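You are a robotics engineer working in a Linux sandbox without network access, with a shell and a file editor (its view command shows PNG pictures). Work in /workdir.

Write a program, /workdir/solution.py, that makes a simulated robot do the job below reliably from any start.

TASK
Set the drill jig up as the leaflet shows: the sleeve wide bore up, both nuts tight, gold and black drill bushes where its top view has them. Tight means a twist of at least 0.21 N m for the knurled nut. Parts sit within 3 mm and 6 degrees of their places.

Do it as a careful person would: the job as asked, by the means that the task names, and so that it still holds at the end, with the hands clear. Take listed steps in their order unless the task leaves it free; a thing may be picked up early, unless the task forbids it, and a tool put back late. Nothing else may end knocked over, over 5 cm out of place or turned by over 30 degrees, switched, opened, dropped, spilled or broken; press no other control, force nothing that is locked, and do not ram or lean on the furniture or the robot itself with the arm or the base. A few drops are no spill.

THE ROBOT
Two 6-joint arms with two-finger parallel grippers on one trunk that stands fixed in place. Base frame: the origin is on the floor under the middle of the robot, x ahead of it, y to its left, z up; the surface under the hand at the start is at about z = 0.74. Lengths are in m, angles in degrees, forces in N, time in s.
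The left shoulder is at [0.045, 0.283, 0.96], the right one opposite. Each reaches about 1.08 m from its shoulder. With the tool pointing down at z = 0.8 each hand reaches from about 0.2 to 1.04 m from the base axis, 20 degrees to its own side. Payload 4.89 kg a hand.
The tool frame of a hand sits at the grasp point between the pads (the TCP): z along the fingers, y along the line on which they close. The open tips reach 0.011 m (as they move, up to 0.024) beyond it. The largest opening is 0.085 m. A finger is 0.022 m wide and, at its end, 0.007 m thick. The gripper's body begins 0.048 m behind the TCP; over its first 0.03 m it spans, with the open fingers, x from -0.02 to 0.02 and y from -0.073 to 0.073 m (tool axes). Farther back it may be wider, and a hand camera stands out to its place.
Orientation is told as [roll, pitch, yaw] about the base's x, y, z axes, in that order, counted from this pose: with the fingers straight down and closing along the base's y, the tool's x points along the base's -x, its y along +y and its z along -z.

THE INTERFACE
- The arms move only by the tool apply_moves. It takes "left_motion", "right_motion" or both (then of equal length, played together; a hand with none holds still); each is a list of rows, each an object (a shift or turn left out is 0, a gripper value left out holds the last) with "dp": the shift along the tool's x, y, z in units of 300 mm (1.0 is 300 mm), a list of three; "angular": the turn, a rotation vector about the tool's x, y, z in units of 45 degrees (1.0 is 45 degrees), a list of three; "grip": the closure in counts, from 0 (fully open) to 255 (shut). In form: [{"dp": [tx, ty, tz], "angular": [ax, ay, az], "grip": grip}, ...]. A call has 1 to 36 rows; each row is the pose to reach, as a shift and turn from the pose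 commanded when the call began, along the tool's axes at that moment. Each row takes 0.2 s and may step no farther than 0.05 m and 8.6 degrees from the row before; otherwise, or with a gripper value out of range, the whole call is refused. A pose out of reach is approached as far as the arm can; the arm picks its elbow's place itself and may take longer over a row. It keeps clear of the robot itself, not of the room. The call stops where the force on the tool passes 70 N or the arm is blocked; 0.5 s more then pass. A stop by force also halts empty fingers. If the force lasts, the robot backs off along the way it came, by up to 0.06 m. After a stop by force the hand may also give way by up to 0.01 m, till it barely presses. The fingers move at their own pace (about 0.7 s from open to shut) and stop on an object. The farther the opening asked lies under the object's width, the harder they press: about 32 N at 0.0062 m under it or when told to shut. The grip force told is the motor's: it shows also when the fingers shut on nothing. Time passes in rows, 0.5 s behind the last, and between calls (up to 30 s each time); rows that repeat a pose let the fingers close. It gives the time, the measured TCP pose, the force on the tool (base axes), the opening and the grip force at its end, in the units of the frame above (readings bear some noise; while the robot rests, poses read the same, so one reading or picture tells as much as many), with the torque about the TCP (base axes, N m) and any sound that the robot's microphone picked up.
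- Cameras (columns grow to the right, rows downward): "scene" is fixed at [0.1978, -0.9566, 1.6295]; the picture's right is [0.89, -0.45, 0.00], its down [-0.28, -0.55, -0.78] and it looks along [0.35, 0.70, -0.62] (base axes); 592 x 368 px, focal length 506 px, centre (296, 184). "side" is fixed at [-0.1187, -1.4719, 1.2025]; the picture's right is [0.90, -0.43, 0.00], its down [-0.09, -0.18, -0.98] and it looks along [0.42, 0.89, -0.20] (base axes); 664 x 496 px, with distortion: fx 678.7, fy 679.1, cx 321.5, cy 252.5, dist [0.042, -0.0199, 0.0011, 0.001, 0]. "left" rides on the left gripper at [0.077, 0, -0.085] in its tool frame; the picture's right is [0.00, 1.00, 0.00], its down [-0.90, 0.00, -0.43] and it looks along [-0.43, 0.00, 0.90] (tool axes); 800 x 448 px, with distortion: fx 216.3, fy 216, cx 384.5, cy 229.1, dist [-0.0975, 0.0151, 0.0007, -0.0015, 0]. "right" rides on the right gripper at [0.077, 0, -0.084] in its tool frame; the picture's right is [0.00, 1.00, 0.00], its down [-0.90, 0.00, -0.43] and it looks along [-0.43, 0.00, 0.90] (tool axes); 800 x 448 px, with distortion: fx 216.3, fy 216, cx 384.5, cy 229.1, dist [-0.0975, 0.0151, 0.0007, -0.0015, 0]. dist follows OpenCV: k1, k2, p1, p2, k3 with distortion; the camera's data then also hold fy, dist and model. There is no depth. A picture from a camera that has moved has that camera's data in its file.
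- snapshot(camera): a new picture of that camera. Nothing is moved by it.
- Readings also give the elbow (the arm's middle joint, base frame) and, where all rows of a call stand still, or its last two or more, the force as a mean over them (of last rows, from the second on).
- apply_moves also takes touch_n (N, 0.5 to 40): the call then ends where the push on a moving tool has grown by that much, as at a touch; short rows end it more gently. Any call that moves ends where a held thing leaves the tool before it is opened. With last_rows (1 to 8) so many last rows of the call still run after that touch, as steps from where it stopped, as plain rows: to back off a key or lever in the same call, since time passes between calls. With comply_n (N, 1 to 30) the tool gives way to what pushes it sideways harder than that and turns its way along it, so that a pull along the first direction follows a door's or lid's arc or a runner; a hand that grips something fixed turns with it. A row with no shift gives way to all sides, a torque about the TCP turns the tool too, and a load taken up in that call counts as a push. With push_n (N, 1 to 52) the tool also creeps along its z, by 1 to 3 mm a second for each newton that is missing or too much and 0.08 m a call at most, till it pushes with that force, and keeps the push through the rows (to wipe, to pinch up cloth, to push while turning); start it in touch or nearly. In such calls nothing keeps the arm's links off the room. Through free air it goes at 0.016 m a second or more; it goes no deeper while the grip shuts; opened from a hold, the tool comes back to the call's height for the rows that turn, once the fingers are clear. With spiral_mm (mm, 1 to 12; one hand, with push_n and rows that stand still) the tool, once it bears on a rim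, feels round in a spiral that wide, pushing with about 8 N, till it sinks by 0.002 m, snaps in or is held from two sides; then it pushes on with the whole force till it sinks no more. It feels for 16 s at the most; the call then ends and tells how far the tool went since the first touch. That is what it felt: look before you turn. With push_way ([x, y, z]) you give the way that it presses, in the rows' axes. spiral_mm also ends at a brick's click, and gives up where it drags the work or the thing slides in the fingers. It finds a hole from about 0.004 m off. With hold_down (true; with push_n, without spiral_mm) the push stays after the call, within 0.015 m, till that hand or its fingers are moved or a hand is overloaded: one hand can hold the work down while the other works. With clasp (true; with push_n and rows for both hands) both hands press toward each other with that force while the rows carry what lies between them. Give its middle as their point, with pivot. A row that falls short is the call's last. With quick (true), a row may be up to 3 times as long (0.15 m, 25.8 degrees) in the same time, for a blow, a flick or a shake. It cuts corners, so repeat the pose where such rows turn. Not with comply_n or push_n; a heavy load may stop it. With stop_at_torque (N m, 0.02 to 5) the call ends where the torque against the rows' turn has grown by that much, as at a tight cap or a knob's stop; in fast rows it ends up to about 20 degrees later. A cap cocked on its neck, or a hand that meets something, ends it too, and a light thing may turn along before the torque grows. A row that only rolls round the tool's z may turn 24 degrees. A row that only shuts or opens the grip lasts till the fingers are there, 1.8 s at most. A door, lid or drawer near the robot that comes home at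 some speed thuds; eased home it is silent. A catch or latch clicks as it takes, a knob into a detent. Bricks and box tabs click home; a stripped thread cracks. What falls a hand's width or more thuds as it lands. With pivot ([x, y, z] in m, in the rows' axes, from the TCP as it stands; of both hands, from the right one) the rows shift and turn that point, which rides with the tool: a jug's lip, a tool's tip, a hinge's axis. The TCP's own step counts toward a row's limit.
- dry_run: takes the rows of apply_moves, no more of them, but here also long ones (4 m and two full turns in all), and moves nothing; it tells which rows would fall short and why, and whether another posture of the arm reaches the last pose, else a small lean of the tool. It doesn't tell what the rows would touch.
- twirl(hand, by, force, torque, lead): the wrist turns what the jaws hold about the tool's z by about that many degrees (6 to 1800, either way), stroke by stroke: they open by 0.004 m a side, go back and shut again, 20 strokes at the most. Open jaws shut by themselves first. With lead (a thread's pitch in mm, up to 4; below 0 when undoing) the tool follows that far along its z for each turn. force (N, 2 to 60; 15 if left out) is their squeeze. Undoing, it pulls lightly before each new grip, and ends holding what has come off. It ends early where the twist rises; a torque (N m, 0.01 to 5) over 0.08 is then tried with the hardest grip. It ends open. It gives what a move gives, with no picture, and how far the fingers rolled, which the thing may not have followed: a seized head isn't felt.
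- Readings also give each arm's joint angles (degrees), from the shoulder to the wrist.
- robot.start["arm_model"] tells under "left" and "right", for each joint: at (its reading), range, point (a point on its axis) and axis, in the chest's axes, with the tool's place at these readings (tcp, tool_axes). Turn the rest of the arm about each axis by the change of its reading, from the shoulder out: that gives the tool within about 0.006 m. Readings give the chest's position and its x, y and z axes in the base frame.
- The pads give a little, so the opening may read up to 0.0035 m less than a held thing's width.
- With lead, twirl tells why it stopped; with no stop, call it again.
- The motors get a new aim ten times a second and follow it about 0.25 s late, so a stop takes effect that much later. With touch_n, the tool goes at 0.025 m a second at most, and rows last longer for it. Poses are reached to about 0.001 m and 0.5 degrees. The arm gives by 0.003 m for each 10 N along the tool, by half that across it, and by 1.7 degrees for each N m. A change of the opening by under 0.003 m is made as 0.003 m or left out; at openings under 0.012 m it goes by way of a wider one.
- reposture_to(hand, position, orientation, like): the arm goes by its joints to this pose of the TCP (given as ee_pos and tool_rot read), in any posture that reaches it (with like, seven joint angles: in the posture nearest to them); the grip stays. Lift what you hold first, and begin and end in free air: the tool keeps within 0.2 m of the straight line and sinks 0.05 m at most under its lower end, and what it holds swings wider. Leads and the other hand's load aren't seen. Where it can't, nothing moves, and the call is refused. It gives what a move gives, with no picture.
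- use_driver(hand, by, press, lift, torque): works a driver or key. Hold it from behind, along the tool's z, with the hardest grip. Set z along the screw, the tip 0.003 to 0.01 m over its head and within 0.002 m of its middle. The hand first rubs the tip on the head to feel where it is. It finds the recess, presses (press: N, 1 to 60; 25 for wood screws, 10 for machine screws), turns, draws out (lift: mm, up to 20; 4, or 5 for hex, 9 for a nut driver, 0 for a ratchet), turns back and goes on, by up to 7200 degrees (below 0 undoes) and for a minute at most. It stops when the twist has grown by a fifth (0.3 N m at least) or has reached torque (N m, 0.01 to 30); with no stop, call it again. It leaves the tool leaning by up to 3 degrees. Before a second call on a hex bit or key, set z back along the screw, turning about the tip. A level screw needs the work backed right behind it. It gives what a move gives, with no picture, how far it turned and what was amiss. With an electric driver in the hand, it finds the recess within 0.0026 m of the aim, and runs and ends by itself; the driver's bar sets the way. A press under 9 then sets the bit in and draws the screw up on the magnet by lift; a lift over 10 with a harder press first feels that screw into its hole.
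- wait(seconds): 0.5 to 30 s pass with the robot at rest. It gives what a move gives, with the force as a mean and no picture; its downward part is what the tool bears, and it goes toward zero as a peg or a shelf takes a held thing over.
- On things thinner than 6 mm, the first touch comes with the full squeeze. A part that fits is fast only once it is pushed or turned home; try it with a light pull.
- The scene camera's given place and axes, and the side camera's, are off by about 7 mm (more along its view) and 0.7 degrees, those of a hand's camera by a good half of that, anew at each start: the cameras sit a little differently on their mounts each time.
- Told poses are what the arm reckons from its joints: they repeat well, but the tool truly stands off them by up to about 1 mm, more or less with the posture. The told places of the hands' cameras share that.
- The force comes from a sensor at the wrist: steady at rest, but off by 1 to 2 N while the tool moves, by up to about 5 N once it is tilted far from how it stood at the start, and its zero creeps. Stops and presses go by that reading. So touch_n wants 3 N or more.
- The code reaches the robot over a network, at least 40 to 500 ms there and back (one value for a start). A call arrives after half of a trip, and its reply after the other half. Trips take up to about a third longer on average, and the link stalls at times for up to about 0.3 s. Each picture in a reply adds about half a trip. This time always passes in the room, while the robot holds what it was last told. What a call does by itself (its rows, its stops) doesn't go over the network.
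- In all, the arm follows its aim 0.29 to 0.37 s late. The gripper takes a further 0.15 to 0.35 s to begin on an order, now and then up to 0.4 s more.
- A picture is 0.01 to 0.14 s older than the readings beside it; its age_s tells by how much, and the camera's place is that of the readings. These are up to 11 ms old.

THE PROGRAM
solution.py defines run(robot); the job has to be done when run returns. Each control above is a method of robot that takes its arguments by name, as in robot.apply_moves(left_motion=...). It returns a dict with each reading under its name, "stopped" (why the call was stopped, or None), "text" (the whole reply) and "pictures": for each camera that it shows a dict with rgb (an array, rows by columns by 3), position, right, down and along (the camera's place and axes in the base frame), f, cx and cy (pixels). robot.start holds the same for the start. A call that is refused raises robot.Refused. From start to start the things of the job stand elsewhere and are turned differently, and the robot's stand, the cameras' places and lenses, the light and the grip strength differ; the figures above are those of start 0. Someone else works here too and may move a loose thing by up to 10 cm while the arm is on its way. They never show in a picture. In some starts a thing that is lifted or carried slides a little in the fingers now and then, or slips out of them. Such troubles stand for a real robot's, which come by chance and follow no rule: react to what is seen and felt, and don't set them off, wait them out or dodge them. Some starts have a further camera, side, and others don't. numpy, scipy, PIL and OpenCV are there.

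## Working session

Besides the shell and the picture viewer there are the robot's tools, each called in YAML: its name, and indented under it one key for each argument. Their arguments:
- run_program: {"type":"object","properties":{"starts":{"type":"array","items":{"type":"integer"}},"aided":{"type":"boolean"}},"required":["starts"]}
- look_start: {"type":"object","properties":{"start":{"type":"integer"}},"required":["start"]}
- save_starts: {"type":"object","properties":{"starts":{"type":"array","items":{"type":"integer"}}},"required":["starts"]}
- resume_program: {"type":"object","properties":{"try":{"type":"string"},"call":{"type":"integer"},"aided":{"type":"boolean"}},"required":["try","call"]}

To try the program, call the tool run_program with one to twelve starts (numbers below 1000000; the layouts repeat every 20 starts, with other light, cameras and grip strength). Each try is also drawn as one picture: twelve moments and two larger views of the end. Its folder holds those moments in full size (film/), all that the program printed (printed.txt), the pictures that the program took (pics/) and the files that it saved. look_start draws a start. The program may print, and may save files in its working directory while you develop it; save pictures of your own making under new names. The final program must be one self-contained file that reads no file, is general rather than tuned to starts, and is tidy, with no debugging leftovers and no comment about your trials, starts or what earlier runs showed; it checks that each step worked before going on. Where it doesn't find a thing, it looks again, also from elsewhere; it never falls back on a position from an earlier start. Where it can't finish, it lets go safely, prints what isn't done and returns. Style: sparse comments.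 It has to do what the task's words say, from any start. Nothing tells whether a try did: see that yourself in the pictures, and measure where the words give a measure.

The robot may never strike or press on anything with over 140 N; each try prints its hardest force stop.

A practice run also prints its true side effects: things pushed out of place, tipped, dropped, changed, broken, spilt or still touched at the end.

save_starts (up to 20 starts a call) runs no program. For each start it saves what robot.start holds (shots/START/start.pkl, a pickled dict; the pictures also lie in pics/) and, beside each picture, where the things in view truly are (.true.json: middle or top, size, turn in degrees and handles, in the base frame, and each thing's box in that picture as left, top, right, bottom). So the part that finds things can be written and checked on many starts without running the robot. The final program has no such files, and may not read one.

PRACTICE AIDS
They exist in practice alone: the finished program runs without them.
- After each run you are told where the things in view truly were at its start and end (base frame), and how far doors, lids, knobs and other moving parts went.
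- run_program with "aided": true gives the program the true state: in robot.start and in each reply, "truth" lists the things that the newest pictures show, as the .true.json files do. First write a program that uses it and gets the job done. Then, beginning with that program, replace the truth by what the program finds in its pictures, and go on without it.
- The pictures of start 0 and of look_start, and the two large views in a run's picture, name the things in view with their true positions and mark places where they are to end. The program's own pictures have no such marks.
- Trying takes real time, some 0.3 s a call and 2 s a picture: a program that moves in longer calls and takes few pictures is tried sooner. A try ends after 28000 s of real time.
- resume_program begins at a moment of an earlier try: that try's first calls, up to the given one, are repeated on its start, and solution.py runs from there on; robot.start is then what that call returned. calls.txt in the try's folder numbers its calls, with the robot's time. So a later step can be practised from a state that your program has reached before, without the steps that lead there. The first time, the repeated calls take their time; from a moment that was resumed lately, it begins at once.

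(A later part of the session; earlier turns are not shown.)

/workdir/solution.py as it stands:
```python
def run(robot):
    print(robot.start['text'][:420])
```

```bash
cd /workdir && cp dev/final_v1.py solution.py && wc -l solution.py src/*.py && cat dev/mk.sh && ls runs | tail -20
```

```text
  1738 solution.py
   221 src/a_shapes.py
   297 src/b_vision.py
   350 src/c_scene.py
   259 src/d_arm.py
   189 src/e_plan.py
   433 src/f_job.py
   165 src/z_dev.py
  3652 total
#!/bin/sh
# no argument: dev/sol.py only; "dev": also solution.py with the harness; "final": solution.py clean
cd /workdir/src && cat [a-y]_*.py > /workdir/dev/sol.py
[ "$1" = dev ] && cat /workdir/dev/sol.py z_dev.py $2 > /workdir/solution.py
[ "$1" = final ] && cp /workdir/dev/sol.py /workdir/solution.py
exit 0
015_start114
016_start200
016_start208
016_start209
016_start210
016_start211
017_start202
017_start204
017_start215
017_start217
017_start218
018_start301
018_start303
018_start305
018_start306
018_start307
019_start306
020_start306
021_start6
022_start306
```

```bash
cd /workdir && cat src/c_scene.py
```

```text
# ---------------------------------------------------------------- the table and what is on it

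GROUPS = ([SLEEVE], [SPACER, GOLD_BUSH, BLACK_BUSH], [NUT, PILLAR, WASHER])
SEARCHED = ('steel', 'black', 'gold')
ON_TOP = np.array([0.005, 0.005, 0, 0, 0, 0.1])
IN_SPACE = np.array([0.005, 0.005, 0.005, 0.2, 0.2, 0.2])
IN_FINGERS = np.array([0.006, 0.0007, 0.006, 0, 0.1, 0])


class Scene:
    def __init__(self):
        self.level = 0.74
        self.low, self.high = np.array([0.4, -0.45]), np.array([0.7, 0.45])
        self.base = self.holder = self.leaflet = None
        self.loose, self.fitted, self.strays = [], [], []
        self.doubts = []  # places where a part did not show again or could not be gripped

    def bare(self):
        return grid(np.linspace(self.low[0] + 0.03, self.low[0] + 0.38, 20),
                    np.linspace(self.low[1] + 0.03, self.high[1] - 0.03, 50), self.level)

    def things(self, but=None):
        everything = [self.base, self.holder, self.leaflet, *self.loose, *self.fitted, *self.strays]
        return [thing for thing in everything if thing and not thing.lost and thing is not but]

    def misses(self, thing):
        return sum(norm(thing.centre - place) < 0.012 for place in self.doubts)

    def shows(self, part, views):
        return Match(part, views, self.things(part)).looks > 1.2

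    def floor(self, points):
        """The height of the level top under each point."""
        height = self.level + BOSS_TOP * MM * (norm((points - self.base.centre)[..., :2], axis=-1) < 0.023)
        for slab in self.things():
            if slab.kind in (BASE, HOLDER, PLATE) and slab.tilt < 3:
                local = (points - slab.centre)[..., :2] @ slab.axes[:2, :2]
                over = np.all(np.abs(local) < slab.kind.body.half[:2], -1)
                height = np.where(over, np.maximum(height, slab.centre[2] + slab.kind.half), height)
        return height

    def walls(self, points):
        """How far the points are from the table top and from whatever stands round the table."""
        x, y, z = points.T
        return np.array([z - self.level, self.high[1] - y, y - self.low[1] + 0.15, self.high[0] + 0.06 - x])

    def find_base(self, views):
        images = [view.maps['green'] for view in views]
        base, score = find_slab(BASE, views, images, (0.25, -0.4), (0.95, 0.4), self.level)
        if score < 0.6:
            raise Trouble("the jig's base is not in sight")
        return Thing(BASE, base.centre, base.axes * ([1, 1, 1] if base.axes[1, 0] > 0 else [-1, -1, 1]))

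    def survey_room(self, views):
        """Finds the table's edges and the leaflet."""
        step = 0.004
        xs = self.base.centre[0] + np.arange(-0.4, 0.5, step)
        ys = self.base.centre[1] + np.arange(-0.9, 0.9, step)
        images = [np.dstack([view.maps['table'], view.maps['paper']]) for view in views]
        table, paper = np.moveaxis(top_down(views, images, grid(xs, ys, self.level))[0], -1, 0)

        def edge(profile):
            return np.cumsum(profile - 1e-3).argmax()

        ahead, middle = np.searchsorted(xs, self.base.centre[0]), len(ys) // 2
        across = table[ahead - 40:ahead + 30].mean(0)
        near = ahead - edge(table[ahead::-1, middle - 100:middle + 100].mean(1))
        self.low = np.array([xs[near], ys[middle - edge(across[middle::-1])]])
        self.high = np.array([xs[ahead] + 0.36, ys[middle + edge(across[middle:])]])

        behind = (xs > xs[ahead] + 0.1)[:, None] & (np.abs(ys - ys[middle]) < 0.45)
        white = cv2.morphologyEx(((paper > 0.3) & behind).astype(np.uint8), cv2.MORPH_CLOSE, np.ones((3, 3)))
        white = white.any(0) * white.argmax(0)
        x, y = xs[white[white > 0]], ys[white > 0]
        lines = [(np.abs(x - slope * (y - ys[middle]) - offset) < 1.2 * step)
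                 for slope in np.linspace(-0.3, 0.3, 41) for offset in xs[ahead + 30:ahead + 80]]
        foot = max(lines, key=np.sum)
        if foot.sum() * step < 0.3:
            raise Trouble('the leaflet is not in sight')
        slope, offset = np.polyfit(y[foot], x[foot], 1)
        centre = ys[np.argmax([np.sum(0.215 > np.abs(y[foot] - at)) - abs(at - np.median(y[foot])) for at in ys])]
        self.leaflet = Thing(LEAFLET, [slope * centre + offset, centre, self.level],
                             turn(-np.arctan(slope) * UP) @ turn([0, -LEAFLET_LEAN, 0]))

    def top_view(self, view):
        """Finds the plate in the leaflet's view from above: its middle on the board and its scale."""
        board = grid(np.arange(0, 0.3, MM), np.arange(-0.21, 0.21, MM), 0)
        blue = (view.sample(view.maps['blue'], self.leaflet.world(board)) > 0.1).astype(np.uint8)
        shapes = []
        for contour in cv2.findContours(blue, cv2.RETR_EXTERNAL, cv2.CHAIN_APPROX_NONE)[0]:
            (column, row), sides, _ = cv2.minAreaRect(contour)
            long, short = max(sides), min(sides)
            if short > 20 and 2.8 < long / short < 4.1 and cv2.boundingRect(contour)[3] < 1.3 * short:
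                fill = cv2.contourArea(cv2.convexHull(contour)) / (long * short)
                shapes.append((fill, board[round(row), round(column)], long * MM / (2 * PLATE.body.half[0])))
        if not shapes:
            raise Trouble("the leaflet's top view is not in sight")
        return max(shapes, key=lambda shape: shape[0])[1:]

    def read_bushes(self, view):
        """The bush for each hole, by the signs of the hole's place ahead and to the left."""
        middle, scale = self.top_view(view)
        warmth = {}
        for signs in product(SIGNS, SIGNS):
            head = middle + scale * (np.r_[signs, 0] * BUSH_HOLE * MM + compass(16) * 6.5 * MM)
            red, _, blue = np.median(view.sample(view.rgb, self.leaflet.world(head)), 0)
            warmth[signs] = (red - blue) / (red + blue + 10)
        order = sorted(warmth, key=warmth.get)
        if warmth[order[2]] - warmth[order[1]] < 0.15:
            raise Trouble("the bushes in the leaflet's top view are not clear")
        return dict(zip(order, (BLACK_BUSH, BLACK_BUSH, GOLD_BUSH, GOLD_BUSH)))

    def unexplained(self, view, known):
        """The view's maps, less what is off the table or belongs to a known thing."""
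        on_table = view.hits(self.level * UP, np.eye(3))
        keep = np.all((on_table[..., :2] > self.low + 0.004) & (on_table[..., :2] < self.high + [0.05, -0.004]), -1)
        keep = view.mask(keep & view.passes(self.leaflet, [0.004, 0.025, 0.002], on_table + self.level * UP))
        maps = {name: np.minimum(view.maps[name], keep) for name in (*SEARCHED, 'blue', 'wood')}
        for thing in known:
            self.explain(thing, view, maps)
        return maps

    def explain(self, thing, view, maps):
        """Takes a thing's round solids out of the maps, and the shaded sides of its boxes."""
        eye = thing.local(view.pose()[0])
        for name in {'black', 'steel', thing.kind.material} & set(SEARCHED):
            walls = [thing.world(wall) for solid in thing.kind.solids if solid.round or name == 'black'
                     for wall in solid.walls(eye)]
            cover, limit = view.cover(walls), 0
            for part in self.fitted:
                # Parts may fall into the sleeve or onto the plate, where what lies lower explains nothing.
                if part.kind is SLEEVE and thing.kind in (BASE, SLEEVE) and name == 'black':
                    mouth = view.cover([part.world(SLEEVE.body.bore * compass(20) + SLEEVE.half * UP)])
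                    limit = -view.maps['steel'] * mouth
                elif part.kind is PLATE and part.near(thing):
                    top = np.array([-np.inf, -np.inf, part.centre[2] + PLATE.half])
                    cover &= ~view.cover([part.world(PLATE.body.half * np.maximum(CORNERS, [-1, -1, 1]))])
                    cover |= view.cover(np.maximum(wall, top) for wall in walls if wall[:, 2].max() > top[2] + MM)
            maps[name] = np.where(cover, np.minimum(maps[name], limit), maps[name])

    def holder_places(self):
        if self.holder.lost:
            return []
        holes = product((-0.06, -0.02, 0.02, 0.06), (-0.0225, 0.0225))
        places = [(PILLAR, u, v, 0.029) for u, v in holes if min(u, v) < 0]
        places += [(WASHER, u, 0.0235, 0.020) for u in (0.022, 0.062)]
        return [Thing(kind, self.holder.world(np.array(place)), UPRIGHT) for kind, *place in places]

    def track(self, slab, views, low, high):
        """Follows the holder or the plate, if the views show its place."""
        others = [thing for thing in self.things(slab) if thing.kind in (BASE, SLEEVE)]
        if not slab.lost:
            if sum(view.sample(view.clear, slab.world(slab.kind.outline[0])).mean() for view in views) < 1.2:
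                return
            fit, share = fit_edges(slab, views, ON_TOP, (4, 2, 1.5), others)
            if share > 0.6 and slab.tilt < 1:
                return slab.adopt(fit)
        maps = {view: self.unexplained(view, ()) for view in views}
        images = [maps[view][slab.kind.material] for view in views]
        for rise in (0, 0.02, 0.05, 0.08) if slab.kind is PLATE else (0,):
            guess, score = find_slab(slab.kind, views, images, low - 0.03, high + 0.03, self.level + rise)
            if score < 0.5:
                continue
            fit, share = fit_edges(guess, views, ON_TOP, (4, 2, 1.5), others)
            if slab.kind is PLATE and (rise or share < 0.75):
                match = Match(guess, views, others)
                for _ in range(2):
                    match = match.climb(moves_of(match.thing, True), maps, self.level)
                leaning, better = fit_edges(match.thing, views, IN_SPACE, (5, 3, 2, 1.5), others)
                if rise or better > share + 0.1:
                    fit, share = leaning, better
            if share > 0.55:
                return slab.adopt(fit)
        slab.lost = True

    def update(self, views, low, high, seated):
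        """Updates the loose things between these corners. seated: the parts looked for, as they'd sit on the jig."""
        low, high = np.maximum(low, self.low), np.minimum(high, self.high)
        for slab in (self.holder, *self.loose):
            if slab.kind in (HOLDER, PLATE):
                self.track(slab, views, low, high)

        def within(thing):
            return np.all((thing.centre[:2] > low) & (thing.centre[:2] < high))

        self.strays = [thing for thing in self.strays if not within(thing)]
        parts = [part for part in self.loose
                 if part.kind is not PLATE and (part.lost or within(part) and self.shows(part, views))]
        known = [thing for thing in self.things(self.leaflet) if thing not in parts]
        places = [place for place in (*seated, *self.holder_places(), *parts) if within(place) and not place.lost]
        found = Scan(self, views, known, {part.kind for part in seated}).run(low, high, places)
        for part in list(parts):
            same = [f for f in found if f.kind is part.kind and norm(f.centre - part.centre) < 0.012]
            if same and not part.lost:
                part.adopt(same[0])
                found.remove(same[0])
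                parts.remove(part)
            elif not part.lost:
                part.lost = True
                self.doubts.append(part.centre)

        def way(part, find):
            return np.nan_to_num(norm((find.centre - part.centre)[:2]))

        def doubt(part, find):
            return way(part, find) + 0.2 * self.misses(find) - 0.5 * find.quality + find.tilt / 900

        for part, find in sorted(product(parts, found), key=lambda pair: doubt(*pair)):
            reach = norm(high - low) if find.quality > 0.5 else 0.2
            if part.lost and find in found and find.kind is part.kind and way(part, find) < reach:
                part.adopt(find)
                found.remove(find)
        self.strays += [f for f in found if f.quality > 0.7 and f.kind is not PILLAR]
        for part in self.loose:
            if part.kind is SLEEVE and not part.lost and within(part) and abs(part.axes[2, 2]) > 0.97:
                self.tell_ends(part, views)

    @staticmethod
    def tell_ends(sleeve, views):
        """Tells by the height of the narrow bore's rim which end of the standing sleeve is up."""
        wide, narrow = (fit_edges(Thing(SLEEVE, sleeve.centre, axes), views, ON_TOP, (3, 2, 1.5))[1]
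                        for axes in (UPRIGHT, INVERTED))
        if abs(wide - narrow) > 0.1:
            sleeve.axes = UPRIGHT if wide > narrow else INVERTED


class Scan:
    """One search for the small parts, in whichever way they stand or lie."""
    STEP, RISE, PAD = 2.5 * MM, 4 * MM, 16

    def __init__(self, scene, views, known, sought):
        self.scene, self.views, self.known, self.sought, self.found = scene, views, known, sought, []
        self.maps = {view: scene.unexplained(view, known) for view in views}

    def run(self, low, high, places):
        margin = self.PAD * self.STEP
        points = grid(*[np.arange(a - margin, b + margin, self.STEP) for a, b in zip(low, high)], 0)
        points[..., 2] = self.scene.floor(points)
        images = [np.dstack([self.maps[view][name] for name in SEARCHED]) for view in self.views]
        layers = (top_down(self.views, images, points + height * UP) for height in np.arange(0, 0.077, self.RISE))
        volume = np.array([np.moveaxis(mean * (count > 1.5)[..., None], -1, 0) for mean, count in layers])
        points = points[self.PAD:-self.PAD, self.PAD:-self.PAD]
        for kinds in GROUPS:
            resting = [self.settle(seed) for kind in kinds for seed in self.seeds(kind, volume, points)
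                       if self.has_room(seed, 0.006)]
            held = []
            for place in places:
                if place.kind in kinds and not self.has_room(place, MM):
                    match = Match(place, self.views, self.known).climb(np.eye(6)[:2] * MM, self.maps)
                    held += [match] if norm(match.thing.centre - place.centre) < 0.005 else []
                elif place.kind in kinds:
                    resting.append(self.settle(place))
            for least in (0.45, 0.25):
                self.accept(resting, held, least)
            self.untangle([thing for thing in self.found if thing.kind in kinds])
        return self.found

    def untangle(self, things):
        """Parts that touch are fitted once more, each with the others taken as given."""
        for thing in things:
            if any(other is not thing and other.distance(thing.skin).min() < MM for other in self.found):
                self.found.remove(thing)
                self.known.remove(thing)
                self.maps = {view: self.scene.unexplained(view, self.known) for view in self.views}
                self.accept([], [self.reconsider(Match(thing, self.views, self.known))], 0.25)

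    def seeds(self, kind, volume, points):
        surface, normals, _ = kind.surface
        rows, columns = points.shape[:2]
        for turns, height in kind.rests(kind in self.sought):
            scores = []
            for axes in turns:
                top = (surface @ axes.T)[normals @ axes[2] > 0.7][:60] + height * UP
                cells = np.round(top / [self.STEP, self.STEP, self.RISE]).astype(int) + [self.PAD, self.PAD, 0]
                scores.append(np.mean([volume[k, SEARCHED.index(kind.material), i:i + rows, j:j + columns]
                                       for i, j, k in cells], 0))
            score, which = np.max(scores, 0), np.argmax(scores, 0)
            peaks = np.argwhere((score == maximum_filter(score, 9)) & (score > 0.05))
            for i, j in sorted(peaks, key=lambda at: -score[tuple(at)])[:10]:
                yield Thing(kind, points[i, j] + height * UP, turns[which[i, j]])

    def settle(self, thing):
        return Match(thing, self.views, self.known).climb(moves_of(thing, False), self.maps)

    def has_room(self, thing, overlap=0.003):
        skin = thing.skin
        _, aside, before = self.scene.leaflet.local(thing.centre)
        return ((before > 0 or abs(aside) > LEAFLET.body.half[1] + 0.015)
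                and not any(thing.kind is other.kind is SLEEVE for other in self.known)
                and self.scene.floor(thing.centre + 0.004 * compass(4)).max() < thing.centre[2]
                and all(other.distance(skin).min() > -overlap for other in self.known if other.near(thing)))

    def steady(self, thing):
        """Whether the thing's middle is over the points on which it rests."""
        skin = thing.skin
        gaps = np.min([skin[:, 2] - self.scene.level] + [o.distance(skin) for o in self.known if o.near(thing)], 0)
        feet = (skin - thing.centre)[gaps < max(gaps.min(), 0) + 0.003, :2] / MM
        return cv2.pointPolygonTest(cv2.convexHull(feet.astype(np.float32)), (0, 0), True) > -3

    def evidence(self, match):
        return match.explained(self.maps) * (0.92 if match.thing.leans else 1)

    def on_edges(self, thing, spread=ON_TOP / 8):
        others = [other for other in self.known if other.near(thing, 0.04)]
        return fit_edges(thing, self.views, spread, (6, 4, 2, 1.5), others)

    def reconsider(self, match, rivals=()):
        """Tries every part of that material, in every way it can rest, on the same spot, and lets the edges decide."""
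        thing = match.thing
        spot = np.r_[thing.centre[:2], self.scene.floor(thing.centre)]
        group = next(kinds for kinds in GROUPS if thing.kind in kinds)
        rivals = [rival for rival in rivals if norm(rival.thing.centre - thing.centre) < thing.kind.reach]
        rivals += [self.settle(Thing(kind, spot + height * UP, axes)) for kind in group
                   if kind.material == thing.kind.material for turns, height in kind.rests() for axes in turns[::2]]
        rivals = sorted([match] + [rival for rival in rivals if rival.looks > 1], key=self.evidence, reverse=True)
        trials = []
        for rival in rivals:
            if len(trials) < 15 and all(norm(rival.thing.skin - other.thing.skin, axis=1).max() > MM
                                        for other, _ in trials if other.thing.kind is rival.thing.kind):
                trials.append((rival, self.on_edges(rival.thing)[1]))
                for spread in (ON_TOP, IN_SPACE) * bool(rival.thing.leans):
                    fit, share = self.on_edges(rival.thing, spread)
                    trials.append((Match(fit, self.views, self.known), share))
        verdicts = [(0, match)]
        for trial, share in trials:
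            if self.has_room(trial.thing) and trial.thing.skin[:, 2].min() > self.scene.level - 0.002:
                score = max(self.evidence(trial), 0) * trial.quality(self.maps) * max(share, 0.4)
                verdicts.append((score if self.steady(trial.thing) else 0.6 * score, trial))
        return max(verdicts, key=lambda verdict: verdict[0])[1]

    def accept(self, free, held, least):
        """Takes the matches that explain most first. The held ones sit in a hole or on a stud."""
        bonus = {match: 1.4 * 0.6 ** self.scene.misses(match.thing) for match in held}
        while good := [m for m in free + held if m.quality(self.maps) > least and m.looks > 1]:
            best = max(good, key=lambda m: self.evidence(m) * bonus.get(m, 1))
            if best in held:
                held.remove(best)
            else:
                free.remove(best)
                if not self.has_room(best.thing):
                    continue
                if best.quality(self.maps) < 0.75 or best.thing.leans or self.on_edges(best.thing)[1] < 0.7:
                    best = self.reconsider(best, free)
            best.thing.quality = best.quality(self.maps)
            self.found.append(best.thing)
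            self.known.append(best.thing)
            for view in self.views:
                self.scene.explain(best.thing, view, self.maps[view])
```

```bash
cd /workdir && cat src/b_vision.py
```

```text
# ---------------------------------------------------------------- pictures

LENS_SPREAD = np.array([0.004] * 3 + [0.008] * 3 + [0.012, 1.5, 1.5, 0.003])


def tip_reach(width):
    """How far the fingertips stand beyond the TCP at this opening."""
    return np.sqrt(0.0575 ** 2 - (width / 2 - 0.0055) ** 2) - 0.033


class Camera:
    """What is learnt about a hand's camera."""

    def __init__(self):
        self.lens = np.zeros(10)  # corrections to its place, turn, focal length, centre and k1
        self.casts = []  # the table's colour in each of its pictures


class View:
    def __init__(self, picture, camera, tool, width, table):
        self.rgb = np.asarray(picture['rgb'], np.float32)
        self.camera, self.lens, self.tool = camera, camera.lens, tool
        self.mount = np.array(picture['position'], float)
        u, _, vt = np.linalg.svd(np.stack([picture['right'], picture['down'], picture['along']], 1))
        self.mount_axes = u @ vt
        self.focal = np.array([picture['f'], picture.get('fy', picture['f'])])
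        self.middle = np.array([picture['cx'], picture['cy']]) - 0.5
        self.dist = np.array(picture.get('dist', [0] * 5), float)
        self.clear = self.mask(self.past_fingers(width))
        self.maps = self.materials(table)

    def pose(self, lens=None):
        lens = self.lens if lens is None else lens
        return self.mount + self.mount_axes @ lens[:3], self.mount_axes @ turn(lens[3:6])

    def project(self, points, lens=None):
        lens = self.lens if lens is None else lens
        eye, axes = self.pose(lens)
        x, y, z = np.moveaxis((points - eye) @ axes, -1, 0)
        z = np.maximum(z, np.hypot(x, y) / 3 + 1e-9)
        x, y = x / z, y / z
        k1, k2, p1, p2, k3 = self.dist
        r2 = x * x + y * y
        k = 1 + r2 * (k1 + lens[9] + r2 * (k2 + r2 * k3))
        bent = np.stack([x * k + 2 * p1 * x * y + p2 * (r2 + 2 * x * x),
                         y * k + 2 * p2 * x * y + p1 * (r2 + 2 * y * y)], -1)
        return bent * (self.focal * (1 + lens[6])) + (self.middle + lens[7:9])

    @staticmethod
    def pixels(image, places):
        flat = places.reshape(-1, places.shape[-2], 2).astype(np.float32)
        values = cv2.remap(image, flat, None, cv2.INTER_LINEAR)
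        return values.reshape(places.shape[:-1] + image.shape[2:])

    def sample(self, image, points):
        return self.pixels(image, self.project(points))

    @cached_property
    def sights(self):
        """The lines of sight of every other pixel, in the camera's axes."""
        rows, columns = self.rgb.shape[:2]
        places = grid(np.arange(0.5, rows, 2), np.arange(0.5, columns, 2), 0)[..., 1::-1]
        matrix = np.eye(3)
        matrix[:2] = np.c_[np.diag(self.focal * (1 + self.lens[6])), self.middle + self.lens[7:9]]
        flat = cv2.undistortPoints(places.reshape(-1, 1, 2).copy(), matrix, self.dist).reshape(places.shape)
        return np.dstack([flat, np.ones(flat.shape[:2])])

    def hits(self, origin, axes):
        """Where the lines of sight meet the plane z = 0 of a frame, in that frame; far off if they don't."""
        eye, own = self.pose()
        start, ways = (eye - origin) @ axes, self.sights @ own.T @ axes
        length = -start[2] / np.where(ways[..., 2] * start[2] < -1e-9, ways[..., 2], -1e-6 * start[2])
        return start + length[..., None] * ways

    def passes(self, thing, margin, points):
        """Which lines of sight keep this far from a thing's box on the way to their points."""
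        start, ends = (thing.local(at) - thing.kind.body.centre for at in (self.pose()[0], points))
        bounds = np.array([(side * (thing.kind.body.half + margin) - start) / (ends - start + 1e-12) for side in SIGNS])
        return np.maximum(bounds.min(0).max(-1), 0) > np.minimum(bounds.max(0).min(-1), 1)

    def mask(self, coarse):
        return cv2.resize(coarse.astype(np.float32), self.rgb.shape[1::-1])

    def cover(self, shapes):
        """The pixels of these convex point sets."""
        cover = np.zeros(self.clear.shape, np.uint8)
        for points in shapes:
            cv2.fillConvexPoly(cover, cv2.convexHull(np.round(self.project(points)).astype(np.int32)), 1)
        return cv2.dilate(cover, np.ones((3, 3))) > 0

    def past_fingers(self, width):
        tcp, axes = self.tool
        free = norm(self.sights[..., :2], axis=-1) < 1.6
        for face in np.linspace(-0.012, 0.012, 7):
            y, z, _ = np.moveaxis(self.hits(tcp + face * axes[:, 0], np.roll(axes, -1, 1)), -1, 0)
            free &= (z > tip_reach(width) + 0.004) | ((np.abs(y) < width / 2 - 0.003) & (z > -0.04))
        return free

    def materials(self, table):
        """For each material a map from -1 to 1, by colour against the bare table in the same picture."""
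        smooth = cv2.GaussianBlur(self.rgb, (0, 0), 0.7)
        bare = table.bare()
        seen = self.sample(self.clear, bare) > 0.99
        white = np.median(self.sample(smooth, bare)[seen], 0) if seen.sum() > 20 else np.median(smooth, (0, 1))
        white = np.log(white + 8)
        self.camera.casts.append(white - white[1])
        red, light, blue = np.moveaxis(np.log(smooth + 8) - white[1] - np.mean(self.camera.casts, 0), -1, 0)
        u, v = red - light, blue - light
        cool, tint = 0.81 * v - 0.58 * u, 0.81 * u + 0.58 * v
        grey = ramp(cool, 0.09, 0.29) * ramp(tint, -0.15, -0.07) * ramp(v, 0.65, 0.5)
        plain = ramp(np.hypot(u, v), 0.25, 0.13)
        gold = ramp(-v - 0.6 * u, 0.15, 0.38) * ramp(v, 0, -0.15)
        glare = ramp(smooth[..., 0], 215, 240) * (1 - plain) * cv2.dilate(gold, np.ones((19, 19)))
        maps = {'green': ramp(tint, -0.05, -0.15) * ramp(u, -0.15, -0.3) * ramp(v, 0.5, 0.35),
                'blue': ramp(v - u, 0.75, 1.15),
                'gold': np.maximum(gold, 0.9 * glare),
                'steel': grey * ramp(light, -1.1, -0.5),
                'black': np.maximum(ramp(light, -0.55, -1.1) * ramp(v, 0.7, 0.5), grey * ramp(light, 0.5, -0.4)),
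                'paper': ramp(cool, 0.09, 0.25) * ramp(light, -0.3, 0),
                'table': plain * ramp(light, -1.1, -0.7)}
        for name in ('gold', 'black'):
            # Blur eats into the outlines of these two.
            maps[name] = cv2.dilate(maps[name], cv2.getStructuringElement(cv2.MORPH_CROSS, (3, 3)))
        maps = {name: 2 * value - 1 for name, value in maps.items()}
        maps['wood'] = np.clip(light, -1, 0.8) * plain - 0.4 * (1 - plain)
        return {name: (value * self.clear).astype(np.float32) for name, value in maps.items()}

    def in_sight(self, points, things):
        """Which of the points no thing hides from the camera."""
        ways = unit(self.pose()[0] - points)
        free = np.ones(len(points), bool)
        for thing in things:
            start = norm(points - thing.centre, axis=1).max() + thing.kind.reach
            steps = np.arange(0.002, min(start, 0.12), 0.003)[:, None, None]
            free &= thing.distance(points + steps * ways).min(0) > -0.0003
        return free

    def edges(self, points, normals, face, reach):
        """The strongest change of colour within reach (pixels) of each edge point, along its normal."""
        places = self.project(points)
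        along = unit(self.project(points + 1e-4 * np.cross(face, normals)) - places)
        across = along[:, ::-1] * [1, -1]
        offsets = np.arange(-reach - 3, reach + 3.01, 0.25)
        line = places[:, None] + offsets[:, None] * across[:, None]
        profile = np.mean([self.pixels(self.rgb, line + s * along[:, None]) for s in (-1, 0, 1)], 0)
        slope = 4 * norm(gaussian_filter1d(profile, 3.0, axis=1, order=1), axis=2)
        best, rows = slope[:, 12:-12].argmax(1) + 12, np.arange(len(points))
        before, peak, after = (slope[rows, best + i] for i in (-1, 0, 1))
        offset = offsets[best] + 0.125 * np.clip((before - after) / np.minimum(before - 2 * peak + after, -1e-6), -2, 2)
        good = (peak > 4) & (peak >= before) & (peak >= after) & (self.pixels(self.clear, line).min(1) > 0.5)
        return places + offset[:, None] * across, across, good


def fit_edges(thing, views, spread, reaches, others=(), frame=np.eye(3), calibrate=False):
    """Moves a thing's outline onto the edges in the views. Returns it with the share of edges that agree.

    spread: how far it may shift along and turn about the frame's axes. calibrate: also fits the views' lens."""
    points, normals, faces, number = thing.kind.outline
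    lens, count = views[0].lens, number.max() + 1
    scale = np.r_[spread, np.full(count, 0.3 * MM), LENS_SPREAD * calibrate]
    free = scale > 0
    start = np.r_[np.zeros(6 + count), lens]

    def unpack(x):
        full = start.copy()
        full[free] = x * scale[free]
        placed = thing.moved(np.r_[frame @ full[:3], frame @ full[3:6]])
        return placed, placed.world(points + full[6 + number, None] * normals), full[-len(lens):]

    def gaps(x):
        _, edge, trial = unpack(x)
        return np.concatenate([np.sum((view.project(edge[good], trial if calibrate else None) - places) * across, 1)
                               for view, places, across, good in found])

    def misfit(x, soft):
        gap = gaps(x)
        return np.r_[np.sign(gap) * soft * np.sqrt(np.log1p((gap / soft) ** 2)), 1.2 * x]

    x = start[free] / scale[free]
    for reach in reaches:
        placed, edge, _ = unpack(x)
        found, expected, outward = [], 0, np.outer(faces, placed.axes[:, 2])
        for view in views:
            places, across, good = view.edges(edge, normals @ placed.axes.T, placed.axes[:, 2], reach)
            shown = view.in_sight(edge + MM * outward, [placed, *others]) & (view.sample(view.clear, edge) > 0.99)
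            shown &= np.sum(unit(view.pose()[0] - edge) * outward, 1) > 0.1
            found.append((view, places[good & shown], across[good & shown], good & shown))
            expected += shown.sum()
        x = least_squares(misfit, x, args=[max(0.4, reach / 4)], max_nfev=12).x
        if calibrate:
            lens[:] = unpack(x)[2]
    return unpack(x)[0], np.sum(np.abs(gaps(x)) < 0.8) / max(expected, 8)


def top_down(views, images, points):
    """The views' mean of their images at these points, and how many views see each."""
    total = count = 0
    for view, image in zip(views, images):
        places = view.project(points)
        total, count = total + view.pixels(image, places), count + view.pixels(view.clear, places)
    return total / np.maximum(count, 1).reshape(count.shape + (1,) * (total.ndim - count.ndim)), count


def find_slab(kind, views, images, low, high, level):
    """Where the top of a flat, oblong thing best fits the views, and how well."""
    step = 2.5 * MM
    points = grid(*[np.arange(a - 0.11, b + 0.11, step) for a, b in zip(low, high)], level + 2 * kind.half)
    image, _ = top_down(views, images, points)
    cells = grid(*[np.arange(-52, 53) * step] * 2, 0)
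    best = (-np.inf, None)
    for yaw in np.radians(np.arange(0, 360 if kind is HOLDER else 180, 4)):
        axes = turn(yaw * UP)
        local = cells @ axes
        rim = (np.abs(local) - kind.body.half)[..., :2].max(-1)
        inside, band = rim < 0, (rim > 0) & (rim < 0.012)
        kernel = inside / inside.sum() - band / band.sum()
        if kind is HOLDER:
            holes = np.any([norm((local - c)[..., :2], axis=-1) < 0.8 * r for c, r, _ in kind.circles], 0)
            kernel += inside / inside.sum() - holes / holes.sum()
        score = cv2.filter2D(image, -1, kernel, borderType=cv2.BORDER_CONSTANT)[44:-44, 44:-44]
        at = np.unravel_index(score.argmax(), score.shape)
        if score[at] > best[0]:
            best = (score[at], Thing(kind, points[44:, 44:][at] - kind.half * UP, axes))
    return best[1], best[0]


class Match:
    """How much of its material the views show where a thing is supposed to be."""

    def __init__(self, thing, views, others):
        self.thing, self.views, self.others = thing, views, others
        points, normals, area = thing.kind.surface
        places, normals = thing.world(points), normals @ thing.axes.T
        near = [thing] + [other for other in others if other.near(thing, 0.04)]
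        on_jig = any(other.kind in (BASE, PLATE) and other.distance(thing.centre) < thing.kind.half + 0.004
                     for other in near[1:])
        self.samples, self.mirrors, self.area, self.looks = [], [], 1e-6, 0.0
        for view in views:
            ways = unit(view.pose()[0] - places)
            facing = np.sum(normals * ways, 1)
            whole = weight = area * np.maximum(facing, 0) * ways[:, 2] ** 2
            if thing.kind.material == 'steel' or on_jig:
                # Metal takes on the colour of what it mirrors below it.
                weight = whole * ramp(2 * facing * normals[:, 2] - ways[:, 2], -0.1, 0.3)
            seen = (whole > 0) & (view.sample(view.clear, places) > 0.5)
            if seen.any():
                seen[seen] = view.in_sight(places[seen] + 0.5 * MM * normals[seen], near)
            if (use := seen & (weight > 0)).any():
                self.samples.append((view, points[use], weight[use]))
                self.area += weight[use].sum()
                self.looks += weight[use].sum() / weight.sum()
            if (use := seen & (weight < whole)).any():
                self.mirrors.append((view, places[use], (whole - weight)[use]))

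    def evidence(self, things, maps=None):
        total = np.zeros(len(things))
        for view, points, weight in self.samples:
            image = (view.maps if maps is None else maps[view])[self.thing.kind.material]
            total += view.sample(image, np.stack([thing.world(points) for thing in things])) @ weight
        return total

    def explained(self, maps):
        """The evidence, with that of the mirroring faces, which may or may not show the material."""
        mirrored = sum(np.maximum(view.sample(maps[view][self.thing.kind.material], places), -0.2) @ weight
                       for view, places, weight in self.mirrors)
        return self.evidence([self.thing], maps)[0] + max(mirrored, 0)

    def quality(self, maps=None):
        """From -1 to 1. What the maps put down to other things counts neither for nor against, up to a half."""
        own, whole = self.evidence([self.thing], maps)[0], self.evidence([self.thing])[0]
        return own / max(self.area - (whole - own), self.area / 2)

    def climb(self, moves, maps=None, floor=None):
        """The best fit that these moves, and fractions of them, lead to."""
        thing, size = self.thing, 1.0
        for _ in range(40):
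            trials = [thing] + [thing.moved(sign * size * move) for move in moves for sign in SIGNS]
            for trial in trials[1:] if floor else ():
                trial.centre[2] += max(0, floor - trial.skin[:, 2].min())
            best = self.evidence(trials, maps).argmax()
            thing, size = trials[best], size if best else size / 2
            if size < 0.1:
                break
        return Match(thing, self.views, self.others)


def moves_of(thing, free):
    """Small changes of pose: those on a level top, or all."""
    angle = min(0.2, 0.005 / thing.kind.reach)
    shifts = np.eye(6)[:3 if free else 2] * 0.003
    if free:
        axes = thing.axes.T[:2 if thing.kind.body.round else 3]
    else:
        axes = [] if thing.kind.body.round and abs(thing.axes[2, 2]) > 0.9 else [UP]
    return [*shifts, *(np.r_[0, 0, 0, angle * axis] for axis in axes)]
```

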